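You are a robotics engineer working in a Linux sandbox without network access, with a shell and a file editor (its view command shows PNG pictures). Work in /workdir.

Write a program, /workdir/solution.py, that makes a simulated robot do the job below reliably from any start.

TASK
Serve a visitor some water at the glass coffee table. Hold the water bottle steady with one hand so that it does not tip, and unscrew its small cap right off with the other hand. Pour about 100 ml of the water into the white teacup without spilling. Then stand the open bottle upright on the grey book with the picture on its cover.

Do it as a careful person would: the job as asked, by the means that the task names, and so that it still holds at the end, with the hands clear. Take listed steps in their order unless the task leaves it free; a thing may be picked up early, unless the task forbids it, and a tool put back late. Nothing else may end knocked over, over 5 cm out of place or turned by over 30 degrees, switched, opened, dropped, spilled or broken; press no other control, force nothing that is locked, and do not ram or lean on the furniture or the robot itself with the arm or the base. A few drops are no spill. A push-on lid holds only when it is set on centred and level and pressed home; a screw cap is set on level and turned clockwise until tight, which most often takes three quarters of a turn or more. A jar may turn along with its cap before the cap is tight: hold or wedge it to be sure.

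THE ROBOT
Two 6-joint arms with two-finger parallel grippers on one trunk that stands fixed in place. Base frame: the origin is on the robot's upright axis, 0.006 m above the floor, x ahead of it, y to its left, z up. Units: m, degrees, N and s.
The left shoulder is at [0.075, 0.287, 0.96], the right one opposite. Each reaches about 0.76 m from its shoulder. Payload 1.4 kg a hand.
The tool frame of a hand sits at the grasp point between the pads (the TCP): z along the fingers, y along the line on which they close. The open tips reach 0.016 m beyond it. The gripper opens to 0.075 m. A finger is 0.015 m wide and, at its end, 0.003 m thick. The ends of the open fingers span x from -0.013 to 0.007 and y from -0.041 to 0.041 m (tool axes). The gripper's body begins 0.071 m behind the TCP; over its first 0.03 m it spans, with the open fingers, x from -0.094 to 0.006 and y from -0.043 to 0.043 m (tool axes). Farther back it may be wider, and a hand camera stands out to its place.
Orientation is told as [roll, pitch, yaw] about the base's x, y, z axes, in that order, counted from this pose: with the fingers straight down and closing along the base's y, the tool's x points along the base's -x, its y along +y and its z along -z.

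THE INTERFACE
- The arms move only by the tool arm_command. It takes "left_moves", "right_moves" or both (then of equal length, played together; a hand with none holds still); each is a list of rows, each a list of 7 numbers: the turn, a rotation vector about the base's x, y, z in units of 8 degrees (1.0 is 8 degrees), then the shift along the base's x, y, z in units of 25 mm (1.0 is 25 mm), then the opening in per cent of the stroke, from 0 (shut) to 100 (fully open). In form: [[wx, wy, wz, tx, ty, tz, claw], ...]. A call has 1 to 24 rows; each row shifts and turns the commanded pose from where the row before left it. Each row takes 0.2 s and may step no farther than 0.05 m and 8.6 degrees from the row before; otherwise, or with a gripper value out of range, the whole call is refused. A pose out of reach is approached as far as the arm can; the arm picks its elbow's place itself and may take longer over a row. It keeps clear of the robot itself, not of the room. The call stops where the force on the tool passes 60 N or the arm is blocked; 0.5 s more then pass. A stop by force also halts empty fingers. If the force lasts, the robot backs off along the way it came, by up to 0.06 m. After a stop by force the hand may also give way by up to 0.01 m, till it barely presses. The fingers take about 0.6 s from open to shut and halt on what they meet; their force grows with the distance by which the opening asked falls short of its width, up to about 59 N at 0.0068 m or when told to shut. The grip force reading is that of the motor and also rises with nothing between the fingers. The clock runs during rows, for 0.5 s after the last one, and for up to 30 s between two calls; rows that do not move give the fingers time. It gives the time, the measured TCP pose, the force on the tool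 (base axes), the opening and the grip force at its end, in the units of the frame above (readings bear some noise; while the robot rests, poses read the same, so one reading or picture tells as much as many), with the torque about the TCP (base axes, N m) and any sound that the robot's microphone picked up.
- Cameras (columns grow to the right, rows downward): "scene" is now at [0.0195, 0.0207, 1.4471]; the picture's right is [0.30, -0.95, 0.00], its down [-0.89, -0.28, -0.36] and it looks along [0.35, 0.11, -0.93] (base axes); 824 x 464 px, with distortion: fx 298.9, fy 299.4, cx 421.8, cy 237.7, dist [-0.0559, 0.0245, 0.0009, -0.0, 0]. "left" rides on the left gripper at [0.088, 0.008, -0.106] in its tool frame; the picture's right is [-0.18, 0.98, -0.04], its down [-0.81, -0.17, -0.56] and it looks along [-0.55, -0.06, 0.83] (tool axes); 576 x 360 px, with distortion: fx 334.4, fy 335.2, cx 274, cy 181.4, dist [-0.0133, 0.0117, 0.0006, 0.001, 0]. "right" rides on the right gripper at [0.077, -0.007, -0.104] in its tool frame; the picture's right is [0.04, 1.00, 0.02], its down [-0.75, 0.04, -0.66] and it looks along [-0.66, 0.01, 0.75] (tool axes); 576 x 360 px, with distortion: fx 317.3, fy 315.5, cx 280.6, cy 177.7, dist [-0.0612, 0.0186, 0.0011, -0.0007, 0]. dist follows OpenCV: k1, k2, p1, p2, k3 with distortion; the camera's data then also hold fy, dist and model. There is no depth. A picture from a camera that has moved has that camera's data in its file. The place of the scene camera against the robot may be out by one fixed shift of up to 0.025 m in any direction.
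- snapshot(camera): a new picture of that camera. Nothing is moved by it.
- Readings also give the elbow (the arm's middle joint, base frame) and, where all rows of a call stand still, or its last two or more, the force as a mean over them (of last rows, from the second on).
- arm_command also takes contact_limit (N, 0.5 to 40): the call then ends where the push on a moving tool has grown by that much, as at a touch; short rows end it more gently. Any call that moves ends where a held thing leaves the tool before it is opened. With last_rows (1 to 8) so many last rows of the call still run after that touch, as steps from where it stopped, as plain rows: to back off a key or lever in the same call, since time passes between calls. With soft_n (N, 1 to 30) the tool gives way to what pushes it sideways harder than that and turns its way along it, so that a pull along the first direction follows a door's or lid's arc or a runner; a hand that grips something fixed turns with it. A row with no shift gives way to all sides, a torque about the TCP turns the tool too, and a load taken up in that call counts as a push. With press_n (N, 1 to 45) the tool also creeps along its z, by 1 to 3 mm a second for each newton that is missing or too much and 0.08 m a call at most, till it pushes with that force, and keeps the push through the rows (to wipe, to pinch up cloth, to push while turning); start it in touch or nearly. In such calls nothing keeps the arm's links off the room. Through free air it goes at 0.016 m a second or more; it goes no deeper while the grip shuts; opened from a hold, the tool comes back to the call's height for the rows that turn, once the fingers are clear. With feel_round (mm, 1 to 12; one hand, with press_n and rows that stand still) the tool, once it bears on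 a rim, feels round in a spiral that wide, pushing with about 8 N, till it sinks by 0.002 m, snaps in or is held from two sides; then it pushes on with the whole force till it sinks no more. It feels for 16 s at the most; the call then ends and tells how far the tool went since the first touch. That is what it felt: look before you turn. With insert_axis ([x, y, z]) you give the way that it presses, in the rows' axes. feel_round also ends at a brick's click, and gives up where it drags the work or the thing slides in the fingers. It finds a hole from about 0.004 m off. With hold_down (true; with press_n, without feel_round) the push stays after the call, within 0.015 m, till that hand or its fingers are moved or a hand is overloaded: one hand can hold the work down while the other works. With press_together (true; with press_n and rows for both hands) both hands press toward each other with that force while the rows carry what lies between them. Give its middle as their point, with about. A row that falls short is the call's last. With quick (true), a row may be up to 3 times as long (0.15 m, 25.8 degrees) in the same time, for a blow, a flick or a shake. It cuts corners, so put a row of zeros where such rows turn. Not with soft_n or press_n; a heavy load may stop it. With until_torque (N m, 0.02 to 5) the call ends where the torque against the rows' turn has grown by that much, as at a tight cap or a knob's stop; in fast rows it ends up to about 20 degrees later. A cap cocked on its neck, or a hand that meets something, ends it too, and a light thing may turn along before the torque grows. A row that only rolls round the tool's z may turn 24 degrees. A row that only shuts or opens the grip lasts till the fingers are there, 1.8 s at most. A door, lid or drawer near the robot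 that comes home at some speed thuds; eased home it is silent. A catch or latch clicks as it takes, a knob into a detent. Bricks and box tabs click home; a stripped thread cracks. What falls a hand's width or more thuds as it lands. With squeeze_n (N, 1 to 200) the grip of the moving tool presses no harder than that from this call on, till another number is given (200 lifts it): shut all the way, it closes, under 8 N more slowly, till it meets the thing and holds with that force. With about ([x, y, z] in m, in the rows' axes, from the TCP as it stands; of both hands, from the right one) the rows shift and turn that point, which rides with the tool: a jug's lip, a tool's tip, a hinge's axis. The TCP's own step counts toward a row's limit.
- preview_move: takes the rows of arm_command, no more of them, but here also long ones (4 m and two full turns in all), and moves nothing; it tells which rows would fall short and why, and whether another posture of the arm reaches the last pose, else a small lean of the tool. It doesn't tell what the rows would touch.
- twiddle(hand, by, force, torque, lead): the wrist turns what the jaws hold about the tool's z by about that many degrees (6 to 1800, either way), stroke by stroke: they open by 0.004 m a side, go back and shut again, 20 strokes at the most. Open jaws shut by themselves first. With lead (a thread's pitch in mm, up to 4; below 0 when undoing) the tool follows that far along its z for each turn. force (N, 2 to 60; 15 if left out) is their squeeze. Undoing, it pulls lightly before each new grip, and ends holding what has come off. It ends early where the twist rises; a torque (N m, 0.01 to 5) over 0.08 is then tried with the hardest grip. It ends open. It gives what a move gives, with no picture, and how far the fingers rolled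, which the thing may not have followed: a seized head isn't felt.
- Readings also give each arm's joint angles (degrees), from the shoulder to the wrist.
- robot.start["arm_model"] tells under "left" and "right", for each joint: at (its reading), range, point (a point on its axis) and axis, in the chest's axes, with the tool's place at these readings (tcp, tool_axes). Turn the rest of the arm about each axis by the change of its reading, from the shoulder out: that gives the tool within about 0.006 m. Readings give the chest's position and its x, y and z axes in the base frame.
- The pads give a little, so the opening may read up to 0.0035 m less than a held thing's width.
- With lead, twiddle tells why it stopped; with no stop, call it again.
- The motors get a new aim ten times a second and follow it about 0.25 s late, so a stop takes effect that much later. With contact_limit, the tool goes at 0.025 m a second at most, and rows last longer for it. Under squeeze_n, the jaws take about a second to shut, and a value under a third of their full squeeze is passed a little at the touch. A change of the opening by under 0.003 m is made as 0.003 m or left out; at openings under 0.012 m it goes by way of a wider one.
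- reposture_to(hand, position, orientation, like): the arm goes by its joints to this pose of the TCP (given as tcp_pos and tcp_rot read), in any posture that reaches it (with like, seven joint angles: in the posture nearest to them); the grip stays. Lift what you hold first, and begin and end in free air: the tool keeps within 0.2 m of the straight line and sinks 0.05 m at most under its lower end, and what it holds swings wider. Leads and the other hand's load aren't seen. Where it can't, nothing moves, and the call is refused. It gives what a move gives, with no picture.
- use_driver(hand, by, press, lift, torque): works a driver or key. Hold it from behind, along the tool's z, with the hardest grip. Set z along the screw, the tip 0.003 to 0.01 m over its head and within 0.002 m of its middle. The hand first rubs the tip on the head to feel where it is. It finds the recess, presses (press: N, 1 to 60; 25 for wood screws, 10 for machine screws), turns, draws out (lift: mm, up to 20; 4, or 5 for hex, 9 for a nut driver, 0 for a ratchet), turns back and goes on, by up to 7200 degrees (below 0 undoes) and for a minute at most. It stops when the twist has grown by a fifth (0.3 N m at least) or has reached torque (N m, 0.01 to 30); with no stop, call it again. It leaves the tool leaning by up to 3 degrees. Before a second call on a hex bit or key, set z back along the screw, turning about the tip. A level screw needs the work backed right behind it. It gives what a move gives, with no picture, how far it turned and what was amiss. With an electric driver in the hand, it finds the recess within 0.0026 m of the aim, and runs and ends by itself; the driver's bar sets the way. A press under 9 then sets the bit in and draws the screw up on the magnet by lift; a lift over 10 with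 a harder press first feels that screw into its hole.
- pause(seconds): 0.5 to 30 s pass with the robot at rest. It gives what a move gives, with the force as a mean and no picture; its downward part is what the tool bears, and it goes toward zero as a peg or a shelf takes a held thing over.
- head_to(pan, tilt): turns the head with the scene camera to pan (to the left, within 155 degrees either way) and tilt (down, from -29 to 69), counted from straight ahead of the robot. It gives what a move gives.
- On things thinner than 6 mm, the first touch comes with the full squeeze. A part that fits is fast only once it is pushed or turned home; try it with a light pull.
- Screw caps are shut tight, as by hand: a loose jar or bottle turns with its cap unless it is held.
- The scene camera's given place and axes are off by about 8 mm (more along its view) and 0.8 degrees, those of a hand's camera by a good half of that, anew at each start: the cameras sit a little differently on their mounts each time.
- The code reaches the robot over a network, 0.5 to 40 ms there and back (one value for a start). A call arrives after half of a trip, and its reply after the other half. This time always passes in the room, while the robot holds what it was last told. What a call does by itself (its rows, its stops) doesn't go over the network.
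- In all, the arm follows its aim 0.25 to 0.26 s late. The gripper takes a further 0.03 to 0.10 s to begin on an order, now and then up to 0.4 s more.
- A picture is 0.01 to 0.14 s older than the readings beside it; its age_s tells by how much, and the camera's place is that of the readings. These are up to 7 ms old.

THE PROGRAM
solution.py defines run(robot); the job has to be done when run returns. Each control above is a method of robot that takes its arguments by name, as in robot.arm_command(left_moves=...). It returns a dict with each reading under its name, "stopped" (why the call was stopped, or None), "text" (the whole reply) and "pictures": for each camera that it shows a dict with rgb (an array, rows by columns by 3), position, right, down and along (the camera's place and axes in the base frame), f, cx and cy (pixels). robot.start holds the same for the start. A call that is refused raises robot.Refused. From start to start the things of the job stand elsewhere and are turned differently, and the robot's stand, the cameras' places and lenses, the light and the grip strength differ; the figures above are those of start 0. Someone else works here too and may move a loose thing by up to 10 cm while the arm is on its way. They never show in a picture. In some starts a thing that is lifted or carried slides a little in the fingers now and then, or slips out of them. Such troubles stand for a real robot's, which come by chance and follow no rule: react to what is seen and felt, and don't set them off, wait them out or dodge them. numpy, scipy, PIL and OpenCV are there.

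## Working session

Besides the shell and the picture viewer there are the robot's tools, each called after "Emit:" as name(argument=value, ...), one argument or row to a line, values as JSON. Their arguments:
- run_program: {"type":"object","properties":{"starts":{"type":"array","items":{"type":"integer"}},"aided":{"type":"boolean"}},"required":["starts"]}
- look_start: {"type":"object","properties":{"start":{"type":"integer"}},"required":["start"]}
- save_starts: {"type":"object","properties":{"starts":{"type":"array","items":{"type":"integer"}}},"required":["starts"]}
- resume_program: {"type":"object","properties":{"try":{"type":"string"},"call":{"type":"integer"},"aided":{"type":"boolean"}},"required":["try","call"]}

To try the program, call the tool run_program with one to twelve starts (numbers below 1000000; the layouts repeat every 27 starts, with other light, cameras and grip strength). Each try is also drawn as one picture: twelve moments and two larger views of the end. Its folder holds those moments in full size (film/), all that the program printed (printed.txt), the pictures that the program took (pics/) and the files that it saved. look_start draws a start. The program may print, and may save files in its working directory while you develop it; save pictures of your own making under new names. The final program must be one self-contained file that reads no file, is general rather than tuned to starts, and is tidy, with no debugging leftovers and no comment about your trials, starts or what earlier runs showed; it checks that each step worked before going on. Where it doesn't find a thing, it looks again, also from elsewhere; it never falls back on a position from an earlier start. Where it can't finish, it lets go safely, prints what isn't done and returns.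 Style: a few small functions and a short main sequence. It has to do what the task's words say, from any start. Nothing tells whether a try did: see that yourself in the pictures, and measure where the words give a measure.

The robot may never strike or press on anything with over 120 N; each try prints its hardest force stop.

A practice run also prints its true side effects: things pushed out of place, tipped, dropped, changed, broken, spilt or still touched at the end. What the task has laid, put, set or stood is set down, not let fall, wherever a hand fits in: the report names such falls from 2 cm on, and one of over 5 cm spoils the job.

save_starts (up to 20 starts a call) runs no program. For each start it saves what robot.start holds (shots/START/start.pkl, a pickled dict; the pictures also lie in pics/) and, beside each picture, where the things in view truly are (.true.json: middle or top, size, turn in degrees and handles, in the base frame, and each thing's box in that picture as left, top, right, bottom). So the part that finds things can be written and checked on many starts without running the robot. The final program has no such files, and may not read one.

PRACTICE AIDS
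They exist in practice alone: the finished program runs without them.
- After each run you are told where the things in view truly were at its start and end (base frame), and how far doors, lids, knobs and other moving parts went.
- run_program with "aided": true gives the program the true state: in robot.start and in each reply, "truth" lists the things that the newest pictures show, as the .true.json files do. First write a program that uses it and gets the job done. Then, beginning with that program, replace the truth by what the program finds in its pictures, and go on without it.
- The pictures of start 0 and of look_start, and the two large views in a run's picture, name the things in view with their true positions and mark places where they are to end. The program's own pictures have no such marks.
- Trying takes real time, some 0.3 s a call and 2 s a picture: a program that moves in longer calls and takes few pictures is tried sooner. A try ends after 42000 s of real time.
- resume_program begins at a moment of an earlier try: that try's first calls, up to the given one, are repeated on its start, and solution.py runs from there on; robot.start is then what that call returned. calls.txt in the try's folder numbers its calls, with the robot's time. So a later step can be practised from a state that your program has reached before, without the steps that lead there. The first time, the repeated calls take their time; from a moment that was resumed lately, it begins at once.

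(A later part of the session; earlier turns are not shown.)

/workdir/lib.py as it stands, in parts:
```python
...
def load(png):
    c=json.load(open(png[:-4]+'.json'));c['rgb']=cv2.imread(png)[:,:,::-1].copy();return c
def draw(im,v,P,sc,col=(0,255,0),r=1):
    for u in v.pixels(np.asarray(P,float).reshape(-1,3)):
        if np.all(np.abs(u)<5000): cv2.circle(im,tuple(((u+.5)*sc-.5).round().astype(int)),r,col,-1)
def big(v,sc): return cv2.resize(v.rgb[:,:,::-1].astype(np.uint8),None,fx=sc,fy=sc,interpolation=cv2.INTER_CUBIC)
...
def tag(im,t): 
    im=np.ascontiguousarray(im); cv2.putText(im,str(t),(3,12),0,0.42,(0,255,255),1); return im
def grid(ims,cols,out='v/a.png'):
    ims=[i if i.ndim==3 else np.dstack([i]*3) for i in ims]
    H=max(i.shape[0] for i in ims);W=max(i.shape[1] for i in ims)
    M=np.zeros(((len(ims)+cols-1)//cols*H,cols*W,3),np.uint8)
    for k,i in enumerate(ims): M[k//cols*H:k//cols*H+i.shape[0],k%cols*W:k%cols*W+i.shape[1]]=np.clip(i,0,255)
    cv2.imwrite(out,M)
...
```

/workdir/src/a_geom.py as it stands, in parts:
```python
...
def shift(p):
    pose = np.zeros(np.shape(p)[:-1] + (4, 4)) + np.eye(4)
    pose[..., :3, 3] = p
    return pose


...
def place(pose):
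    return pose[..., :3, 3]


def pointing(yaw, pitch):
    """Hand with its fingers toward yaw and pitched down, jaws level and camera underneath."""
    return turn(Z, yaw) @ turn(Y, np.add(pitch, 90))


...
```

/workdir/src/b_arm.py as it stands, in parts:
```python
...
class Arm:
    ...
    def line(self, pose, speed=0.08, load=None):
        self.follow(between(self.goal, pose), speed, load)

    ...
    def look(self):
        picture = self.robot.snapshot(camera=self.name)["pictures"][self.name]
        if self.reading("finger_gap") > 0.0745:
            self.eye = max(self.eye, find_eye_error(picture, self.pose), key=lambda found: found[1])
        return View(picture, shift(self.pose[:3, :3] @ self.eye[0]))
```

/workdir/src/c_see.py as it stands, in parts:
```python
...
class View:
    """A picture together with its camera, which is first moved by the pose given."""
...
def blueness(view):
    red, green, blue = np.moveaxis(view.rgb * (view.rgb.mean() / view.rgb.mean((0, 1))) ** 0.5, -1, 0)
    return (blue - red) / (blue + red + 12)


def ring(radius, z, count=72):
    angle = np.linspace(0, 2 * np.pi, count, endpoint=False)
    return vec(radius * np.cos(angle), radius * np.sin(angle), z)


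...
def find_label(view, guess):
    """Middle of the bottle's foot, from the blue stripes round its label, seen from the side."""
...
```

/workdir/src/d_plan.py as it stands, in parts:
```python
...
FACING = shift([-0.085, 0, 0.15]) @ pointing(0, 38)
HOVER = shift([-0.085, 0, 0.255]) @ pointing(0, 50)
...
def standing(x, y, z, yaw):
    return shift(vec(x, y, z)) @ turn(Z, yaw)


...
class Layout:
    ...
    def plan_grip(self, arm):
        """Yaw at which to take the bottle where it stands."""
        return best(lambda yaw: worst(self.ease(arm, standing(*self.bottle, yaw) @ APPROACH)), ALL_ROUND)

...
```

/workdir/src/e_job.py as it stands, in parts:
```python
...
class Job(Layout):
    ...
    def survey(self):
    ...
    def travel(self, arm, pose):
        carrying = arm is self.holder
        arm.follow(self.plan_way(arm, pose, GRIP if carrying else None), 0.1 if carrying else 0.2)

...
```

```bash
cd /workdir && cat src/d_plan.py
```

```text
# ---------------------------------------------------------------- choosing poses and ways
# The bottle's frame lies in the middle of its foot, with x the way that the holding hand points.

GRIP = up(0.1) @ pointing(0, 20)
BESIDE = shift([-0.055, 0, 0.11]) @ pointing(0, 24)
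FACING = shift([-0.085, 0, 0.15]) @ pointing(0, 38)
HOVER = shift([-0.085, 0, 0.255]) @ pointing(0, 50)
APPROACH = np.array([HOVER, FACING, BESIDE, GRIP, up(0.04) @ GRIP])
BOTTLE_BALLS = np.array([[0, 0, z, r] for z, r in [(0.025, 0.036), (0.075, 0.034), (0.125, 0.034), (0.2, 0.018)]])
PINCH = up(0.008) @ pointing(0, 75)  # the hand on the cap, from the cap's middle
STROKE = np.linspace(-50, 50, 21)  # degrees that the hand turns the cap at one go
FIRST_TILT, LAST_TILT = 36, 97  # degrees between which the bottle is tilted over the cup
ALL_ROUND, SHARED = (-180, 180), [(0.2, 0.65), (-0.35, 0.35)]  # yaws; x and y where both arms may reach
PARK = np.array([-80, 5, 100, 10, 90, 0])


def standing(x, y, z, yaw):
    return shift(vec(x, y, z)) @ turn(Z, yaw)


def pouring(cup, heading, spin, tilt):
    """Bottle tilted with its lip over the cup, as low as its foot and the rim allow."""
    t = np.radians(tilt)
    height = BOTTLE_HEIGHT * np.cos(t) + 0.021 * np.sin(t) + np.interp(tilt, [FIRST_TILT, 55], [0.085, 0.03])
    return (shift(cup) @ turn(Z, heading) @ shift(vec(-0.013, 0, np.maximum(height, CUP_HEIGHT + 0.032)))
            @ turn(Y, tilt) @ shift([-0.011, 0, -BOTTLE_HEIGHT]) @ turn(Z, spin))


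def viewing(target, heading, elevation, distance, roll):
    """Hand whose camera has the target in view, just beyond the fingertips."""
    return (shift(target) @ turn(Z, heading) @ turn(Y, elevation) @ shift(vec(-distance, 0, 0)) @ turn(X, roll)
            @ pointing(0, 24) @ shift([-0.081, 0, 0.104]))


def best(score, *ranges, effort=5):
    """Search the ranges for the values with the highest score; gives those values and their score."""
    random = np.random.default_rng(0)
    low, high = np.array(ranges, float).T
    tries = random.uniform(low, high, (120, effort * len(ranges), len(ranges)))
    for keep, spread in [(80, 0.1), (60, 0.07), (40, 0.05), (30, 0.03), (20, 0.02), (10, 0.01), (5, 0.005), (1, 0)]:
        scores = score(*np.vstack(tries).T[..., None]).reshape(len(tries), -1)
        top = tries[np.arange(len(tries)), scores.argmax(1)][np.argsort(-scores.max(1))[:keep], None]
        tries = np.hstack([top, top + random.normal(0, spread, (keep, 3 * effort + 3, len(ranges))) * (high - low)]).clip(low, high)
    return top[0, 0], scores.max()


def worst(*margins):
    """Joint score of margins that count as ample at 1 and as none at 0; the smallest weighs most."""
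    margins = np.array(np.broadcast_arrays(*margins))
    return margins.min(0).clip(max=1) + 0.1 * (margins.clip(max=2).mean(0) - 1)


def from_arm(points, arm, poses):
    """Distance from points to an arm at these poses."""
    centres = balls(arm.side, joints(arm.side, poses))
    return (length(points[..., None, :] - centres[..., None, :, :]) - BALLS[:, 4]).min(-1)


class Layout:
    """Where the things stand, and which poses and ways of the arms that leaves free."""

    def __init__(self):
        self.table = self.book = None  # poses of the middles of their tops
        self.bottle = self.cup = self.cap = None  # middles of their feet

    def room(self, points, bottle=False):
        """Distance from points to the robot's trunk or the nearest thing on the table."""
        blocks = [(shift([0.045, 0, 0.85]), (0.11, 0.41, 0.03), 0), (up(0.5), (0, 0, 1), 0.09)]
        if self.book is not None:
            blocks.append((self.book @ up(-0.1), (*BOOK_HALF + 0.01, 0.1), 0))
            blocks.append((self.book @ up(-0.125), (*BOOK_HALF + 0.035, 0.1), 0.02))
        for foot, radius, height in [(self.cup, 0.065, CUP_HEIGHT), (self.cap, 0.02, 0.013),
                                     (self.bottle if bottle else None, 0.03, BOTTLE_HEIGHT)]:
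            if foot is not None:
                blocks.append((shift(foot), (0, 0, height), radius))
        nearest = np.inf
        for pose, half, radius in blocks:
            out = abs((points - place(pose)) @ pose[:3, :3]) - half
            aside, above = length(out[..., :2].clip(0)) - radius, out[..., Z]
            nearest = np.minimum(nearest, np.hypot(aside.clip(0), above.clip(0)) + np.maximum(aside, above).clip(max=0))
        return nearest

    def free_spot(self, spots, radius):
        """Margin of a place on the table for a thing of that radius."""
        inside = (TABLE_HALF - abs((spots - place(self.table)) @ self.table[:3, :2])).min(-1)
        return ((np.minimum(inside - 0.02, self.room(spots)) - radius) / 0.04).min(-1)

    def margins(self, arm, q, other=None, bottle=False):
        """Margin of each posture against joint limits, things, the table and the other arm at the poses given."""
        centres, radii = balls(arm.side, q), BALLS[:, 4]
        top = TABLE_HEIGHT if self.table is None else self.table[Z, 3]
        gaps = np.minimum(self.room(centres, bottle), centres[..., Z] - top + 0.02)
        if other is not None:
            gaps = np.minimum(gaps, from_arm(centres, arm.other, other) + np.where(radii < 0.02, 0.055, -0.01))
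        return np.minimum((slack(q) - 3) / 10, (gaps - radii).min(-1) / 0.04)

    def ease(self, arm, poses, other=None, bottle=False):
        return self.margins(arm, joints(arm.side, poses), other, bottle).min(-1)

    def plan_grip(self, arm):
        """Yaw at which to take the bottle where it stands."""
        return best(lambda yaw: worst(self.ease(arm, standing(*self.bottle, yaw) @ APPROACH)), ALL_ROUND)

    def plan_handover(self, arm):
        """Place (x, y) on the table and this arm's and the other's yaw for holding the bottle there."""
        def score(x, y, mine, theirs):
            z = self.table[Z, 3]
            return worst(self.free_spot(vec(x, y, z), 0.035), self.ease(arm, standing(x, y, z, mine) @ APPROACH),
                         self.ease(arm.other, standing(x, y, z, theirs) @ APPROACH))
        return best(score, *SHARED, ALL_ROUND, ALL_ROUND)

    def plan_uncapping(self, holder, in_place=False, yaws=ALL_ROUND):
        """Place (x, y) on the table, the holder's yaw, and the other hand's yaw in the middle of a stroke."""
        def score(x, y, yaw, twist):
            frame = standing(x, y, self.table[Z, 3], yaw)
            caps = standing(x, y, self.table[Z, 3] + CAP_MIDDLE + np.array([0.05, 0, 0, 0, 0.05]),
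                            twist + STROKE[[0, 0, 10, -1, -1]])
            return worst(2 if in_place else self.free_spot(place(frame), 0.035), self.ease(holder, frame @ APPROACH),
                         self.ease(holder.other, caps @ PINCH, frame @ GRIP))
        return best(score, *(zip(self.bottle[:2], self.bottle[:2]) if in_place else SHARED), yaws, ALL_ROUND)

    def plan_cap_rest(self, arm):
        """Place (x, y) and yaw for laying the cap down, well out of the bottle's way."""
        def score(x, y, yaw):
            spot = vec(x, y, self.table[Z, 3])
            poses = standing(x, y, self.table[Z, 3] + np.array([0.045, 0.12]), yaw) @ PINCH
            return worst(self.free_spot(spot, 0.03), length(spot - self.bottle)[:, 0] / 0.15,
                         self.ease(arm, poses, arm.other.goal, True),
                         (self.room(balls(arm.side, joints(arm.side, up(-0.04) @ poses[:, 0]))) - BALLS[:, 4]).min(-1) / 0.03)
        return best(score, (0.1, 0.7), (-0.7, 0.7), ALL_ROUND)

    def plan_pour(self, arm):
        """Heading and spin of the bottle for pouring, then the other hand's view of the cup."""
        def score(heading, spin, *view):
            frames = pouring(self.cup, heading, spin, np.array([FIRST_TILT, 55, 80, LAST_TILT]))
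            eye = viewing(self.cup + [0, 0, CUP_HEIGHT], *view)
            sight = self.cup + (place(eye @ shift(BALLS[8, 1:4])) - self.cup) * np.array([[0.35], [0.5], [0.7]])
            bottle = place(frames[:, :, None] @ shift(BOTTLE_BALLS[:, :3]))
            return worst(self.ease(arm, frames @ GRIP), self.ease(arm.other, eye, frames @ GRIP),
                         (self.room(bottle[:, :, :2]) - BOTTLE_BALLS[:2, 3]).min((1, 2)) / 0.025,
                         (from_arm(bottle, arm.other, eye) - BOTTLE_BALLS[:, 3]).min((1, 2)) / 0.06,
                         from_arm(sight[:, None], arm, frames[:, 1:] @ GRIP).min((1, 2)) / 0.04,
                         1.4 - abs(spin[:, 0]) / 70, (0.62 - view[2][:, 0]) / 0.25, (view[1][:, 0] - 25) / 25,
                         (1 - np.cos(np.radians(view[0] - heading))[:, 0]) / 0.6)
        return best(score, ALL_ROUND, (-60, 60), ALL_ROUND, (35, 62), (0.24, 0.55), (-120, 120))

    def plan_view(self, arm, target):
        """Heading, elevation, distance and roll for a look at the target from above."""
        def score(*view):
            eye = viewing(target, *view)
            return worst(self.ease(arm, eye, arm.other.goal, True), view[1][:, 0] / 55, (0.75 - view[2][:, 0]) / 0.3,
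                         (eye[:, 0, Z, 3] - TABLE_HEIGHT - BOTTLE_HEIGHT) / 0.06)
        return best(score, ALL_ROUND, (35, 90), (0.35, 0.6), ALL_ROUND)

    def plan_book(self, arm):
        """Place (along and across the book, from its middle) and yaw for standing the bottle on it."""
        def score(along, across, yaw):
            frame = shift(place(self.book @ shift(vec(along, across, 0)))) @ turn(Z, yaw)
            bare = Layout()
            bare.table, bare.cup = self.book, self.cup
            return worst(bare.ease(arm, frame @ APPROACH[:-1]), 1.1 - np.hypot(along / 0.13, across / 0.085)[:, 0])
        return best(score, (-0.07, 0.07), (-0.045, 0.045), ALL_ROUND)

    def plan_way(self, arm, end, hold=None):
        """Poses on a clear way from the arm's goal to the pose end; hold is its pose on the bottle that it carries."""
        ends = joints(arm.side, np.array([arm.goal, end]))

        def way(bulge, count):
            t = np.linspace(0, 1, count)[:, None]
            return ends[0] + t * (ends[1] - ends[0]) + np.sin(np.pi * t) * bulge

        def margins(q):
            found = self.margins(arm, q, arm.other.goal, hold is None)
            if hold is not None:
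                frames = links(arm.side, q)[2] @ np.linalg.inv(hold)
                gaps = self.room(place(frames[..., None, :, :] @ shift(BOTTLE_BALLS[:, :3]))) - BOTTLE_BALLS[:, 3]
                tilts = np.degrees(np.arccos(frames[..., Z, Z].clip(-1, 1)))
                found = np.min([found, gaps.min(-1) / 0.03, (frames[..., Z, 3] - self.table[Z, 3]) / 0.03,
                                (max(tilts[..., [0, -1]].max(), 12) + 8 - tilts) / 6], 0)
            return found

        def score(*bulge):
            bulge = np.stack(bulge, -1)
            return -((1.25 - margins(way(bulge, 16))).clip(0) ** 2).sum(-1) - (length(bulge[:, 0]) / 100) ** 2

        direct = margins(way(0, 60))
        q = way(0 if direct.min() > 1.1 else best(score, *[(-45, 45)] * 6, effort=1)[0], 60)
        if margins(q).min() < min(*direct[[0, -1]] - 0.15, 0):
            raise Trouble(f"the {arm.name} arm has no clear way")
        return links(arm.side, q)[2]
```

```bash
cd /workdir && cat src/e_job.py; cat dev/aid.py; cat lib.py; cat build.sh; cat dev/show.py
```

```text
# ---------------------------------------------------------------- the job

def yaw_of(pose):
    """Yaw of a hand whose jaws are level, or of an upright thing."""
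    return np.degrees(np.arctan2(-pose[X, Y], pose[Y, Y]))


def feasible(plan, what):
    if plan[1] < -0.2:
        raise Trouble(f"there is no way to {what}")
    return plan[0]


class Job(Layout):
    def __init__(self, robot):
        super().__init__()
        self.robot = robot
        self.arms = left, right = Arm(robot, "left", 1), Arm(robot, "right", -1)
        left.other, right.other = right, left
        self.scene_error = np.zeros(3)
        self.holder = None  # the arm that has the bottle
        self.weight, self.poured = 4.2, 0

    def scene(self):
        return View(self.robot.snapshot(camera="scene")["pictures"]["scene"], shift(self.scene_error))

    def notice(self, view):
        """Take over the places of the book and the cup where the picture shows them clearly."""
        book, scale, fit = find_book(view, self.table)
        note("book", fit, place(book))
        if fit > 0.62:
            self.book = up(BOOKS_HEIGHT * (scale - 1)) @ book
        rim, _, fit = find_ring(view, place(self.table @ up(CUP_HEIGHT)), 0.53,
                                lambda points: over(self.table, TABLE_HALF, points) > 0)
        note("cup", fit, place(rim))
        if fit > 0.47:
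            self.cup = place(rim @ up(-CUP_HEIGHT))

    def survey(self):
        for arm in self.arms:
            self.park(arm)
        self.robot.head_to(pan=-10, tilt=68)
        view = self.scene()
        blue = ndimage.gaussian_filter(blueness(view), 2.5)
        top = view.at_height(np.argwhere(blue == blue.max())[0, ::-1], TABLE_HEIGHT + CAP_MIDDLE)
        self.bottle = top - [0, 0, CAP_MIDDLE]
        self.table = find_table(view, self.bottle)[0]
        self.notice(view)
        spots = place(self.table @ shift([[u, v, 0] for u in (-0.33, 0, 0.33) for v in (-0.1, 0.1)]))
        for spot in spots[np.argsort(spots[:, X])]:
            if self.book is None or self.cup is None:
                arm = self.arms[int(spot[Y] < 0)]
                angles, score = self.plan_view(arm, spot)
                note("view", spot, angles, score)
                if score > 0:
                    self.travel(arm, viewing(spot, *angles))
                    self.notice(arm.look())
                    self.park(arm)

    def travel(self, arm, pose):
        carrying = arm is self.holder
        arm.follow(self.plan_way(arm, pose, GRIP if carrying else None), 0.1 if carrying else 0.2)

    def park(self, arm):
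        self.travel(arm, links(arm.side, PARK)[2])

    def take(self, arm, yaw):
        """Close the hand round the standing bottle, steering by the hand's camera."""
        self.travel(arm, standing(*self.bottle, yaw) @ HOVER)
        self.notice(self.scene())
        arm.look()
        foot = self.bottle
        for pose, allowed in [(FACING, 0.06), (BESIDE, 0.02), (GRIP, 0.015)]:
            arm.line(standing(*foot, yaw) @ pose)
            arm.settle()
            foot, before = find_label(arm.look(), foot), foot
            note("label", foot, foot - before)
            if length(foot - before) > allowed:
                raise Trouble("the bottle has moved")
        if not 0.05 < arm.fingers(0) < 0.066:
            raise Trouble("the hand has missed the bottle")
        self.holder, self.bottle = arm, find_label(arm.look(), foot)
        self.table[Z, 3] = self.cup[Z] = self.bottle[Z]
        note("held", self.bottle, place(arm.pose))

    def align_scene(self):
        """Correct the scene camera's place by where it sees the cap of the bottle that a hand holds."""
        view, top = self.scene(), self.bottle + [0, 0, CAP_MIDDLE]
        ray = top_blob(view, top, 0.05)[1]
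        error = top - view.position - ray * (top - view.position)[Z] / ray[Z]
        note("scene error", error)
        self.scene_error += error
        self.table, self.book, self.cup = shift(error) @ self.table, shift(error) @ self.book, self.cup + error

    def lift(self):
        self.holder.line(self.holder.goal, load=self.weight)
        self.holder.line(up(0.04) @ self.holder.goal)

    def set_down(self, frame):
        arm = self.holder
        self.travel(arm, up(0.04) @ frame @ GRIP)
        arm.settle()
        arm.look()
        arm.line(up(-0.004) @ frame @ GRIP, 0.04)
        arm.line(frame @ GRIP, 0.04, load=0)
        self.bottle = place(arm.pose @ np.linalg.inv(GRIP))
        note("set down", self.bottle, self.bottle - place(frame))

    def let_go(self):
        arm, self.holder = self.holder, None
        frame = arm.pose @ np.linalg.inv(GRIP)
        arm.line(arm.pose)
        arm.fingers(100)
        for pose in (BESIDE, FACING, HOVER):
            arm.line(frame @ pose, 0.05)
        self.park(arm)

    def grasp(self):
        """Get the bottle into the hand that is to pour, on a spot where the other hand reaches the cap."""
        def merit(arm):
            return (min(self.plan_pour(arm)[1], self.plan_uncapping(arm)[1] + 0.3, 0.8)
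                    + 0.2 * (self.plan_book(arm)[1] > 0.5) + 0.1 * (self.plan_grip(arm)[1] > 0.5))
        arm = max(self.arms, key=merit)
        enough = min(0.55, self.plan_uncapping(arm)[1] - 0.2)
        if self.plan_grip(arm)[1] < min(0.5, self.plan_grip(arm.other)[1]):
            self.hand_over(arm.other)
        (_, _, yaw, _), score = self.plan_uncapping(arm, True)
        if score < enough:
            yaw, = feasible(self.plan_grip(arm), "take the bottle")
        self.take(arm, yaw)
        self.align_scene()
        if self.plan_uncapping(arm, True, (yaw, yaw))[1] < enough - 0.15:
            x, y, yaw, _ = feasible(self.plan_uncapping(arm), "reach the bottle with both hands")
            self.lift()
            self.set_down(standing(x, y, self.table[Z, 3], yaw))

    def hand_over(self, arm):
        """Stand the bottle where the other hand can take it."""
        if not self.holder:
            self.take(arm, *feasible(self.plan_grip(arm), "take the bottle"))
            self.align_scene()
            self.lift()
        x, y, yaw, _ = feasible(self.plan_handover(arm), "pass the bottle from hand to hand")
        self.set_down(standing(x, y, self.table[Z, 3], yaw))
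        self.let_go()

    def unscrew(self):
        holder, arm = self.holder, self.holder.other
        twist = self.plan_uncapping(holder, True, [yaw_of(holder.goal)] * 2)[0][3]
        cap = self.bottle + [0, 0, CAP_MIDDLE]
        self.travel(arm, up(0.06) @ standing(*cap, twist + STROKE[0]) @ PINCH)
        cap = find_cap(arm.look(), cap)
        arm.claw = 70
        arm.line(up(0.025) @ standing(*cap, twist + STROKE[0]) @ PINCH)
        for stroke in range(14):
            cap = find_cap(arm.look(), cap)
            arm.line(standing(*cap, twist + STROKE[0]) @ PINCH, 0.05)
            arm.settle()
            gap = arm.fingers(0, 40 if stroke < 6 else 55)
            arm.follow(standing(*cap, twist + STROKE) @ PINCH, 0.15)
            gripped, apart = arm.goal, (arm.pose - holder.pose)[Z, 3]
            arm.line(up(0.022) @ gripped)
            note("stroke", cap, gap, (arm.pose - holder.pose)[Z, 3] - apart)
            if (arm.pose - holder.pose)[Z, 3] - apart > 0.007:
                return arm.line(up(0.06) @ gripped)
            arm.line(gripped)
            arm.fingers(70)
            arm.follow(up(0.003) @ standing(*cap, twist - STROKE) @ PINCH, 0.18)
        raise Trouble("the cap does not come off")

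    def lay_cap_down(self):
        arm = self.holder.other
        x, y, yaw = feasible(self.plan_cap_rest(arm), "lay the cap down")
        pose = standing(x, y, self.table[Z, 3] + 0.0065, yaw) @ PINCH
        self.travel(arm, up(0.08) @ pose)
        arm.line(up(0.02) @ pose)
        arm.settle()
        arm.line(up(-0.008) @ pose, 0.03)
        note("cap down", place(arm.pose - pose))
        arm.fingers(70)
        self.cap = vec(x, y, self.table[Z, 3])
        arm.line(up(0.1) @ pose)
        arm.claw = 100
        self.park(arm)

    def pour(self):
        arm, watcher = self.holder, self.holder.other
        self.notice(self.scene())
        heading, spin, *angles = feasible(self.plan_pour(arm), "pour into the cup")
        note("pour", heading, spin, angles)
        self.lift()
        self.travel(arm, pouring(self.cup, heading, spin, FIRST_TILT) @ GRIP)
        self.travel(watcher, viewing(self.cup + [0, 0, CUP_HEIGHT], *angles))
        watcher.look()
        tilt = FIRST_TILT
        for to in (50, 60, 68, 74, 78, 80, 82, 83, 84, 85):
            arm.follow(pouring(self.cup, heading, spin, np.linspace(tilt, to, 20)) @ GRIP, 0.05)
            tilt = to
            self.robot.pause(seconds=3)
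            watcher.look()
        arm.follow(pouring(self.cup, heading, spin, np.linspace(tilt, FIRST_TILT, 20)) @ GRIP)
        watcher.look()
        self.weight -= 1
        self.park(watcher)

    def stand_on_book(self):
        arm = self.holder
        if self.plan_book(arm)[1] < min(0.6, self.plan_book(arm.other)[1]):
            self.hand_over(arm)
            arm = arm.other
            self.take(arm, *feasible(self.plan_grip(arm), "take the bottle"))
            self.lift()
        self.notice(self.scene())
        along, across, yaw = feasible(self.plan_book(arm), "reach the book")
        self.set_down(standing(*place(self.book @ shift([along, across, 0])), yaw))
        self.let_go()


def run(robot):
    job = Job(robot)
    for step in (job.survey, job.grasp, job.unscrew, job.lay_cap_down, job.pour, job.stand_on_book):
        try:
            step()
        except Trouble as trouble:
            return print("Not done:", step.__name__, trouble)


import pickle as _pk, sys as _sys, time as _time
np.set_printoptions(precision=4, suppress=True, linewidth=200)
_LOG = []; _NOTES = open("notes.txt", "w")
def note(*a):
    print(len(_LOG), *[round(float(x), 4) if isinstance(x, (float, np.floating)) else np.round(x, 4) if isinstance(x, (list, tuple)) else x for x in a], file=_NOTES, flush=True)
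_run = run
class _Proxy:
    def __init__(s, r): s._r = r; s.start = r.start; s.Refused = r.Refused
    def __getattr__(s, n):
        def call(**kw):
            f = _sys._getframe(1); st = []; me = f.f_locals.get("self"); loc = {}
            while f and f.f_code.co_name != "run":
                st.append(f.f_code.co_name)
                loc.update({k: np.array(v) for k, v in f.f_locals.items() if k in ("tilt", "heading", "spin", "foot", "cap")})
                job = f.f_locals.get("self"); f = f.f_back
            r = getattr(s._r, n)(**kw)
            e = dict(call=n, stack=st, loc=loc, reply={k: v for k, v in r.items() if k != "pictures"}, kw={k: v for k, v in kw.items()}, cpu=_time.process_time())
            if isinstance(me, Arm): e.update(arm=me.name, goal=me.goal, aim=me.aim, pose=me.pose, eye=getattr(me, "eye", None), other=me.other and me.other.pose, load=me.load)
            if isinstance(job, Layout): e.update(world={k: None if getattr(job, k, None) is None else np.array(getattr(job, k)) for k in ("table", "book", "bottle", "cup", "scene_error")})
            _LOG.append(e)
            if r.get("stopped") or any(w in r.get("text", "") for w in ("leant", "sound", "reach")):
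                note("!!", r.get("stopped"), [l for l in r["text"].split("\n") if not l.startswith(("left_", "right_", "chest", "head", "clock")) and "allow a turn" not in l].__repr__())
            return r
        return call
def run(robot):
    try: _run(_Proxy(robot))
    finally: _pk.dump(_LOG, open("log.pkl", "wb"))
import json,glob,sys,os,pickle,time
for _f in sorted(glob.glob('/workdir/src/*.py')): exec(compile(open(_f).read(),_f,'exec'))
exec(open('/workdir/dev/layouts.py').read())
np.set_printoptions(precision=4, suppress=True, linewidth=170)
def load(png):
    c=json.load(open(png[:-4]+'.json'));c['rgb']=cv2.imread(png)[:,:,::-1].copy();return c
def draw(im,v,P,sc,col=(0,255,0),r=1):
    for u in v.pixels(np.asarray(P,float).reshape(-1,3)):
        if np.all(np.abs(u)<5000): cv2.circle(im,tuple(((u+.5)*sc-.5).round().astype(int)),r,col,-1)
def big(v,sc): return cv2.resize(v.rgb[:,:,::-1].astype(np.uint8),None,fx=sc,fy=sc,interpolation=cv2.INTER_CUBIC)
def crop(im,uv,sc,w,h=None):
    h=h or w; return cv2.getRectSubPix(im,(w,h),tuple(float(round(x)) for x in (np.asarray(uv)+.5)*sc))
def tag(im,t): 
    im=np.ascontiguousarray(im); cv2.putText(im,str(t),(3,12),0,0.42,(0,255,255),1); return im
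def grid(ims,cols,out='v/a.png'):
    ims=[i if i.ndim==3 else np.dstack([i]*3) for i in ims]
    H=max(i.shape[0] for i in ims);W=max(i.shape[1] for i in ims)
    M=np.zeros(((len(ims)+cols-1)//cols*H,cols*W,3),np.uint8)
    for k,i in enumerate(ims): M[k//cols*H:k//cols*H+i.shape[0],k%cols*W:k%cols*W+i.shape[1]]=np.clip(i,0,255)
    cv2.imwrite(out,M)
def surveys():
    for d in sorted(glob.glob('runs/01[34]_*'),key=lambda d:int(d.split('start')[1])):
        s=int(d.split('start')[1]); yield s,d,truth_of(s%27)
def cupfoot(t): return np.array([t['centre'][0]-0.013*np.cos(np.radians(t['yaw'])),t['centre'][1]-0.013*np.sin(np.radians(t['yaw'])),t['foot_top_z'][0]])
#!/bin/sh
# dev build: parts + logging (+ extra files given)
cd /workdir; cat src/*.py dev/aid.py "$@" > solution.py; python -c "import ast;ast.parse(open('solution.py').read())"
exec(open('/workdir/lib.py').read())
L=pickle.load(open(sys.argv[1]+'/log.pkl','rb')); a,b=(int(sys.argv[2]),int(sys.argv[3])) if len(sys.argv)>2 else (1,len(L))
for i in range(a,min(b,len(L))+1):
    e=L[i-1]; T={t['name']:t for t in e['reply'].get('truth',[])}; o=f"{i} {'/'.join(e['stack'][:3][::-1])} t{e['reply'].get('clock','')}"
    if 'arm' in e and e['call']=='arm_command':
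        n=e['arm']; sd=1 if n=='left' else -1; r=e['reply']; p=shift(r[n+'_tcp_pos']); p[:3,:3]=Rotation.from_euler('xyz',r[n+'_tcp_rot'],degrees=True).as_matrix()*[-1,1,-1]
        o+=f" {n[0]} err{(place(p-e['goal'])*1000).round(0).astype(int)} dq{(joints(sd,p)-joints(sd,e['goal'])).round(1)} gap{r[n+'_finger_gap']}"
    if 'water bottle' in T: t=T['water bottle']; o+=f" B{t['centre']} t{t['tilt']} y{t['yaw']:.0f}"
    if 'lid' in T and 'unscrew' in e['stack']: o+=f" L{T['lid']['centre'][2]} y{T['lid']['yaw']:.0f}"
    print(o.replace('  ',' '))
```

```bash
cd /workdir && ls runs | tail -20; ls runs/016_start12 runs/016_start12/pics; cat runs/016_start12/notes.txt; python dev/show.py runs/016_start12; cat dev/layouts.py
```

```text
013_start3
013_start4
013_start5
013_start6
013_start7
013_start8
013_start9
014_start12
014_start13
014_start14
014_start15
014_start16
014_start21
014_start22
014_start23
014_start24
014_start25
015_start24
016_start12
016_start19
runs/016_start12:
calls.txt
film
film.png
log.pkl
notes.txt
pics
printed.txt
solution.py

runs/016_start12/pics:
000_left.json
000_left.png
000_right.json
000_right.png
000_scene.json
000_scene.png
001_left.json
001_left.png
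002_right.json
002_right.png
007_scene.json
007_scene.png
011_scene.json
011_scene.png
012_left.json
012_left.png
015_left.json
015_left.png
021_left.json
021_left.png
6 book 0.8786 [ 0.5857 -0.2417  0.475 ]
6 cup 0.6756 [0.5612 0.3328 0.472 ]
9 book 0.8788 [ 0.5857 -0.2417  0.475 ]
9 cup 0.6842 [0.5612 0.3303 0.472 ]
13 label [0.5739 0.031  0.4249] [-0.0018 -0.0173  0.0149]
18 label [0.5575 0.0409 0.4393] [-0.0164  0.0099  0.0144]
1 __init__/__init__ t B[0.551, 0.058, 0.522] t0 y-132
2 __init__/__init__ t B[0.551, 0.058, 0.522] t0 y-132
3 travel/follow/send t4.8 l err[ 4 0 -3] dq[ 0.4 0.5 -0.3 0.4 -0.  0.5] gap0.075 B[0.551, 0.058, 0.522] t0 y-132
4 travel/follow/send t10.2 r err[ 3 0 -7] dq[ 0.3 0.5 0.4 -0.3 0.  0.3] gap0.075 B[0.551, 0.058, 0.522] t0 y-132
5 survey t11.4 B[0.551, 0.058, 0.522] t0 y-132
6 survey/scene t B[0.551, 0.058, 0.522] t0 y-132
7 travel/follow/send t29.2 l err[55 98 55] dq[-12.1 -7.2 -0.4  3.5  1.7  1.9] gap0.075 B[0.551, 0.058, 0.522] t0 y-132
8 travel/follow/send t30.5 l err[5 0 6] dq[-0.2 -0.6 -0. -0.4 0.2 0.3] gap0.075 B[0.551, 0.058, 0.522] t0 y-132
9 grasp/take/scene t B[0.551, 0.058, 0.522] t0 y-132
10 grasp/take/look t B[0.551, 0.058, 0.522] t0 y-132
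11 line/follow/send t33.9 l err[ 1 -1 3] dq[ 0.2 -0.8 0.4 0.5 0.3 -0.5] gap0.075 B[0.551, 0.058, 0.522] t0 y-132
12 take/settle/send t34.6 l err[ 0 -1 0] dq[ 0.1 0.2 -0. -0.3 0.1 -0. ] gap0.075 B[0.551, 0.058, 0.522] t0 y-132
13 grasp/take/look t B[0.551, 0.058, 0.522] t0 y-132
14 line/follow/send t36.6 l err[2 2 3] dq[-0.3 -0.7 0.3 0.6 -0.3 -0.2] gap0.075 B[0.555, 0.056, 0.522] t0 y-127
15 take/settle/send t37.5 l err[-1 0 -1] dq[ 0.1 0.4 -0.1 -0.5 0.  0. ] gap0.075 B[0.555, 0.056, 0.522] t0 y-127
16 take/settle/send t38.2 l err[-1 0 -1] dq[ 0.  0.4 -0. -0.5 -0.1 0. ] gap0.075 B[0.555, 0.056, 0.522] t0 y-127
17 take/settle/send t38.9 l err[-2 1 -3] dq[-0.1 0.3 -0.  0.2 -0.1 0. ] gap0.075 B[0.555, 0.056, 0.522] t0 y-127
18 grasp/take/look t B[0.555, 0.056, 0.522] t0 y-127
import json,glob,numpy as np
def truth_of(s):
    T={}
    for f in glob.glob(f'/workdir/shots/{s}/pics/*.true.json')+glob.glob(f'/workdir/shots/{s+27}/pics/*.true.json'):
        for t in json.load(open(f))['things']: T[t['name']]=t
    for f in glob.glob(f'/workdir/runs/*_start*/truth.json'):
        if int(f.split('start')[1].split('/')[0])%27==s: 
            for k,v in json.load(open(f)).items(): T.setdefault(k,v)
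    return T
```

```bash
cd /workdir && cat >> lib.py <<'EOF'
def looks(d):
    """(log entry, View with eye correction, hand pose, png) of every snapshot in a run"""
    L=pickle.load(open(d+'/log.pkl','rb')); pics=[p for p in sorted(glob.glob(d+'/pics/*.png')) if not os.path.basename(p).startswith('000')]
    snaps=[(i+1,e) for i,e in enumerate(L) if e['call']=='snapshot']; out=[]
    for (i,e),p in zip(snaps,pics):
        c=load(p); e['i']=i; e['png']=p; e['T']={t['name']:t for t in e['reply'].get('truth',[])}
        if e['kw']['camera']=='scene': e['view']=View(c,shift(e['world']['scene_error']) if 'world' in e and e['world']['scene_error'] is not None else np.eye(4))
        else:
            later=[x for x in L[i:] if x.get('arm')==e['kw']['camera'] and x.get('eye') is not None]
            eye=later[0]['eye'] if later else e['eye']
            e['view']=View(c,shift(e['pose'][:3,:3]@eye[0])) if eye is not None else View(c)
        out.append(e)
    return out
EOF
cat > t5.py <<'EOF'
exec(open('lib.py').read())
ims=[]
for e in looks('runs/016_start12'):
    if 'look' not in e['stack']: continue
    v=e['view']; im=big(v,1.3); foot=np.array([0.551,0.058,0.416])
    print(e['i'],place(e['pose']),v.position,e['eye'])
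    for z in (0,0.056,0.113): draw(im,v,foot+ring(0.0305,z),1.3,(0,255,0))
    draw(im,v,foot+ring(0.016,0.216),1.3,(0,255,0))
    try:
        f=find_label(v,foot)
        for z in (0,0.056,0.113): draw(im,v,f+ring(0.0305,z),1.3,(0,0,255))
        draw(im,v,f+ring(0.016,0.216),1.3,(0,0,255))
    except Trouble as t: print(t)
    m=ndimage.gaussian_filter(blueness(v),0.7)
    ims+=[im,cv2.resize((m*800).clip(0,255).astype(np.uint8),None,fx=1.3,fy=1.3)]
grid(ims,2)
EOF
python t5.py
```

```text
10 [0.5146 0.1021 0.6708] [0.4136 0.1822 0.6974] (array([-0.0016, -0.0047,  0.0017]), np.float32(0.95137835))
the bottle is not where it was
13 [0.5096 0.1011 0.5597] [0.4074 0.1843 0.5605] (array([-0.0016, -0.0047,  0.0017]), np.float32(0.95137835))
18 [0.5288 0.0666 0.5319] [0.429  0.1472 0.5021] (array([-0.0016, -0.0047,  0.0017]), np.float32(0.95137835))
```

View /workdir/v/a.png

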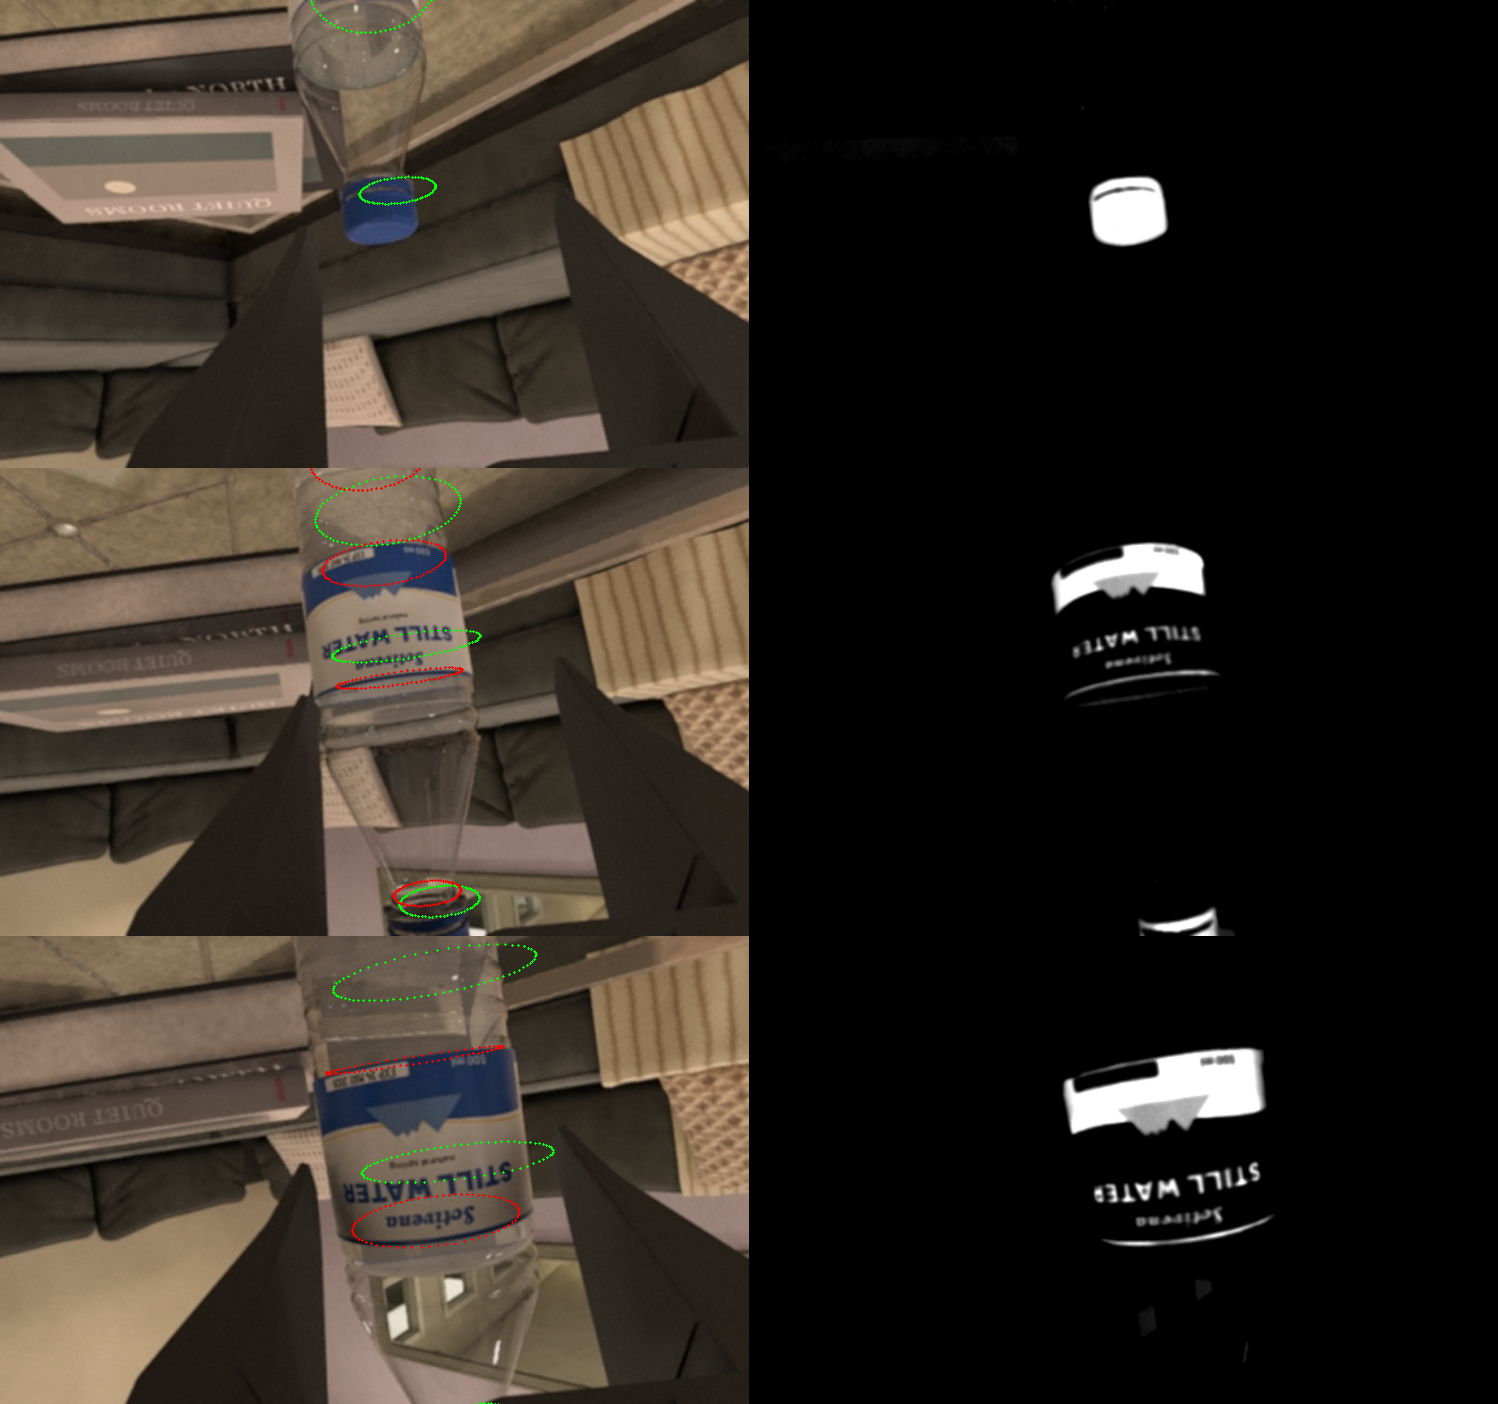

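```bash
cd /workdir && python - <<'EOF'
exec(open('lib.py').read())
S={}
for f in glob.glob('shots/*/pics/*.true.json'):
    for t in json.load(open(f))['things']:
        S.setdefault(t['name'],set()).add(tuple(t['size']))
for k,v in S.items(): print(k,len(v),np.min(list(v),0),np.max(list(v),0))
EOF
cat > dev/x_far.py <<'EOF'

def _run(robot):
    job = Job(robot)
    job.survey()
    arm = max(job.arms, key=lambda a: job.plan_grip(a)[1])
    yaw, = job.plan_grip(arm)[0]
    T = {t['name']: t for t in robot.snapshot(camera='scene')['truth']}
    foot = np.array(T['water bottle']['centre']) - [0, 0, 0.1065]
    job.bottle = foot
    job.travel(arm, standing(*foot, yaw) @ HOVER)
    arm.look()
    for p in [shift([-0.16, 0, 0.2]) @ pointing(0, 45), shift([-0.14, 0, 0.17]) @ pointing(0, 38), FACING, shift([-0.07, 0, 0.11]) @ pointing(0, 24)]:
        try:
            arm.line(standing(*foot, yaw) @ p); arm.look()
        except Trouble as t: print(t)
EOF
./build.sh dev/x_far.py
```

```text
Traceback (most recent call last):
  File "<stdin>", line 5, in <module>
KeyError: 'size'
```

Emit:
run_program(
  starts=[12,16,3,5],
  aided=true,
)

```text
start 12: the program ran to its end; ended at 31 s after 18 calls; force stops 0; side effects: none; picture: runs/017_start12/film.png
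truly, at the start (base frame, m): water bottle middle [0.551, 0.058, 0.522], turned -132.0 degrees; teacup middle [0.531, 0.326, 0.447], turned -125.0 degrees; grey design book middle [0.565, -0.228, 0.467], turned -145.0 degrees; lid middle [0.551, 0.058, 0.626], turned -132.0 degrees; grey design book cover middle [0.566, -0.229, 0.477], turned to -0.0 degrees (shut 0.0, open 175.0)
truly, at the end (base frame, m): water bottle middle [0.551, 0.058, 0.522], turned -132.0 degrees; teacup middle [0.531, 0.326, 0.447], turned -125.0 degrees; grey design book middle [0.565, -0.228, 0.467], turned -145.0 degrees; lid middle [0.551, 0.058, 0.626], turned -132.0 degrees; glass coffee table middle [0.572, -0.014, 0.214], turned -94.0 degrees; black photo book cover middle [0.572, -0.21, 0.453], turned to -0.0 degrees (shut 0.0, open 175.0); black photo book middle [0.573, -0.211, 0.435], turned 44.0 degrees; grey design book cover middle [0.566, -0.229, 0.477], turned to -0.0 degrees (shut 0.0, open 175.0)
truly, parts that move: grey design book cover turns from 0 (shut) to 175 (open) degrees: -0 at the start, -0 to -0 on the way, -0 at the end; black photo book cover turns from 0 (shut) to 175 (open) degrees: -0 at the start, -0 to -0 on the way, -0 at the end
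solution.py:251: RuntimeWarning: invalid value encountered in divide
  return np.nan_to_num(bend / np.hypot(abs(bend), 0.015) * proud / np.hypot(proud, 0.08) * (xx + yy < 0))

start 16: the program ran to its end; ended at 31 s after 19 calls; force stops 0; side effects: none; picture: runs/017_start16/film.png
truly, at the start (base frame, m): water bottle middle [0.488, -0.051, 0.51], turned 112.0 degrees; teacup middle [0.418, 0.175, 0.435], turned 170.0 degrees; grey design book middle [0.648, -0.377, 0.458], turned -33.0 degrees; lid middle [0.488, -0.051, 0.614], turned 112.0 degrees
truly, at the end (base frame, m): water bottle middle [0.488, -0.051, 0.51], turned 112.0 degrees; teacup middle [0.418, 0.175, 0.435], turned 170.0 degrees; grey design book middle [0.648, -0.377, 0.458], turned -33.0 degrees; lid middle [0.488, -0.051, 0.614], turned 112.0 degrees; glass coffee table middle [0.608, -0.228, 0.202], turned -88.0 degrees; grey design book cover middle [0.649, -0.376, 0.469], turned to -0.0 degrees (shut 0.0, open 175.0); black photo book cover middle [0.646, -0.385, 0.444], turned to -0.0 degrees (shut 0.0, open 175.0); black photo book middle [0.647, -0.384, 0.424], turned 145.0 degrees
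truly, parts that move: grey design book cover turns from 0 (shut) to 175 (open) degrees: -0 at the start, -0 to -0 on the way, -0 at the end; black photo book cover turns from 0 (shut) to 175 (open) degrees: -0 at the start, -0 to -0 on the way, -0 at the end
solution.py:251: RuntimeWarning: invalid value encountered in divide
  return np.nan_to_num(bend / np.hypot(abs(bend), 0.015) * proud / np.hypot(proud, 0.08) * (xx + yy < 0))

start 3: the program ran to its end; ended at 31 s after 19 calls; force stops 0; side effects: none; picture: runs/017_start3/film.png
truly, at the start (base frame, m): water bottle middle [0.595, 0.195, 0.524], turned -115.0 degrees; teacup middle [0.483, 0.408, 0.449], turned 130.0 degrees; grey design book middle [0.612, -0.087, 0.468], turned 30.0 degrees; lid middle [0.595, 0.195, 0.628], turned -115.0 degrees
truly, at the end (base frame, m): water bottle middle [0.595, 0.195, 0.524], turned -115.0 degrees; teacup middle [0.483, 0.408, 0.449], turned 130.0 degrees; grey design book middle [0.612, -0.087, 0.468], turned 30.0 degrees; lid middle [0.595, 0.195, 0.628], turned -115.0 degrees; glass coffee table middle [0.56, 0.067, 0.216], turned -84.0 degrees; grey design book cover middle [0.611, -0.086, 0.478], turned to -0.0 degrees (shut 0.0, open 175.0); black photo book cover middle [0.608, -0.093, 0.455], turned to -0.0 degrees (shut 0.0, open 175.0); black photo book middle [0.608, -0.091, 0.437], turned -161.0 degrees
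truly, parts that move: grey design book cover turns from 0 (shut) to 175 (open) degrees: -0 at the start, -0 to -0 on the way, -0 at the end; black photo book cover turns from 0 (shut) to 175 (open) degrees: -0 at the start, -0 to -0 on the way, -0 at the end
solution.py:251: RuntimeWarning: invalid value encountered in divide
  return np.nan_to_num(bend / np.hypot(abs(bend), 0.015) * proud / np.hypot(proud, 0.08) * (xx + yy < 0))

start 5: the program ran to its end; ended at 32 s after 19 calls; force stops 0; side effects: none; picture: runs/017_start5/film.png
truly, at the start (base frame, m): water bottle middle [0.456, -0.027, 0.516], turned 121.0 degrees; teacup middle [0.385, 0.266, 0.44], turned -25.0 degrees; grey design book middle [0.37, -0.315, 0.46], turned 84.0 degrees; lid middle [0.456, -0.027, 0.619], turned 121.0 degrees; grey design book cover middle [0.368, -0.315, 0.47], turned to -0.0 degrees (shut 0.0, open 175.0); black photo book cover middle [0.377, -0.306, 0.447], turned to -0.0 degrees (shut 0.0, open 175.0); black photo book middle [0.379, -0.306, 0.429], turned 85.0 degrees; glass coffee table middle [0.38, -0.132, 0.208], turned -96.0 degrees
truly, at the end (base frame, m): water bottle middle [0.456, -0.027, 0.516], turned 121.0 degrees; teacup middle [0.385, 0.266, 0.44], turned -25.0 degrees; grey design book middle [0.37, -0.315, 0.46], turned 84.0 degrees; lid middle [0.456, -0.027, 0.619], turned 121.0 degrees; glass coffee table middle [0.38, -0.132, 0.208], turned -96.0 degrees; black photo book cover middle [0.377, -0.306, 0.447], turned to -0.0 degrees (shut 0.0, open 175.0); black photo book middle [0.379, -0.306, 0.429], turned 85.0 degrees; grey design book cover middle [0.368, -0.315, 0.47], turned to -0.0 degrees (shut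 0.0, open 175.0)
truly, parts that move: grey design book cover turns from 0 (shut) to 175 (open) degrees: -0 at the start, -0 to -0 on the way, -0 at the end; black photo book cover turns from 0 (shut) to 175 (open) degrees: -0 at the start, -0 to -0 on the way, -0 at the end
solution.py:251: RuntimeWarning: invalid value encountered in divide
  return np.nan_to_num(bend / np.hypot(abs(bend), 0.015) * proud / np.hypot(proud, 0.08) * (xx + yy < 0))
```

```bash
cd /workdir && python - <<'EOF'
exec(open('lib.py').read())
S={}
for f in glob.glob('shots/*/pics/*.true.json'):
    for t in json.load(open(f))['things']:
        k=[k for k in t if 'size' in k or 'extent' in k]
        if k: S.setdefault(t['name'],set()).add(tuple(t[k[0]]))
        last=t
        if t['name']=='water bottle': b=t
print(b)
for k,v in S.items(): print(k,len(v),np.min(list(v),0),np.max(list(v),0))
ims=[]
for d in sorted(glob.glob('runs/017_*')):
    for e in [e for e in looks(d) if 'look' in e['stack']][1:]:
        ims.append(tag(big(e['view'],0.7)[::-1,::-1],e['png'][5:]))
grid(ims,4)
EOF
```

```text
{'name': 'water bottle', 'centre': [0.558, -0.009, 0.524], 'size': [0.064, 0.064, 0.213], 'yaw': 73.0, 'tilt': 0, 'foot_top_z': [0.418, 0.631], 'box': [221, 73, 278, 181]}
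water bottle 1 [0.064 0.064 0.213] [0.064 0.064 0.213]
teacup 1 [0.112 0.086 0.062] [0.112 0.086 0.062]
grey design book 20 [0.249 0.192 0.023] [0.287 0.222 0.026]
lid 1 [0.032 0.032 0.013] [0.032 0.032 0.013]
glass coffee table 1 [0.917 0.523 0.403] [0.917 0.523 0.403]
black photo book 17 [0.3   0.239 0.038] [0.346 0.276 0.043]
```

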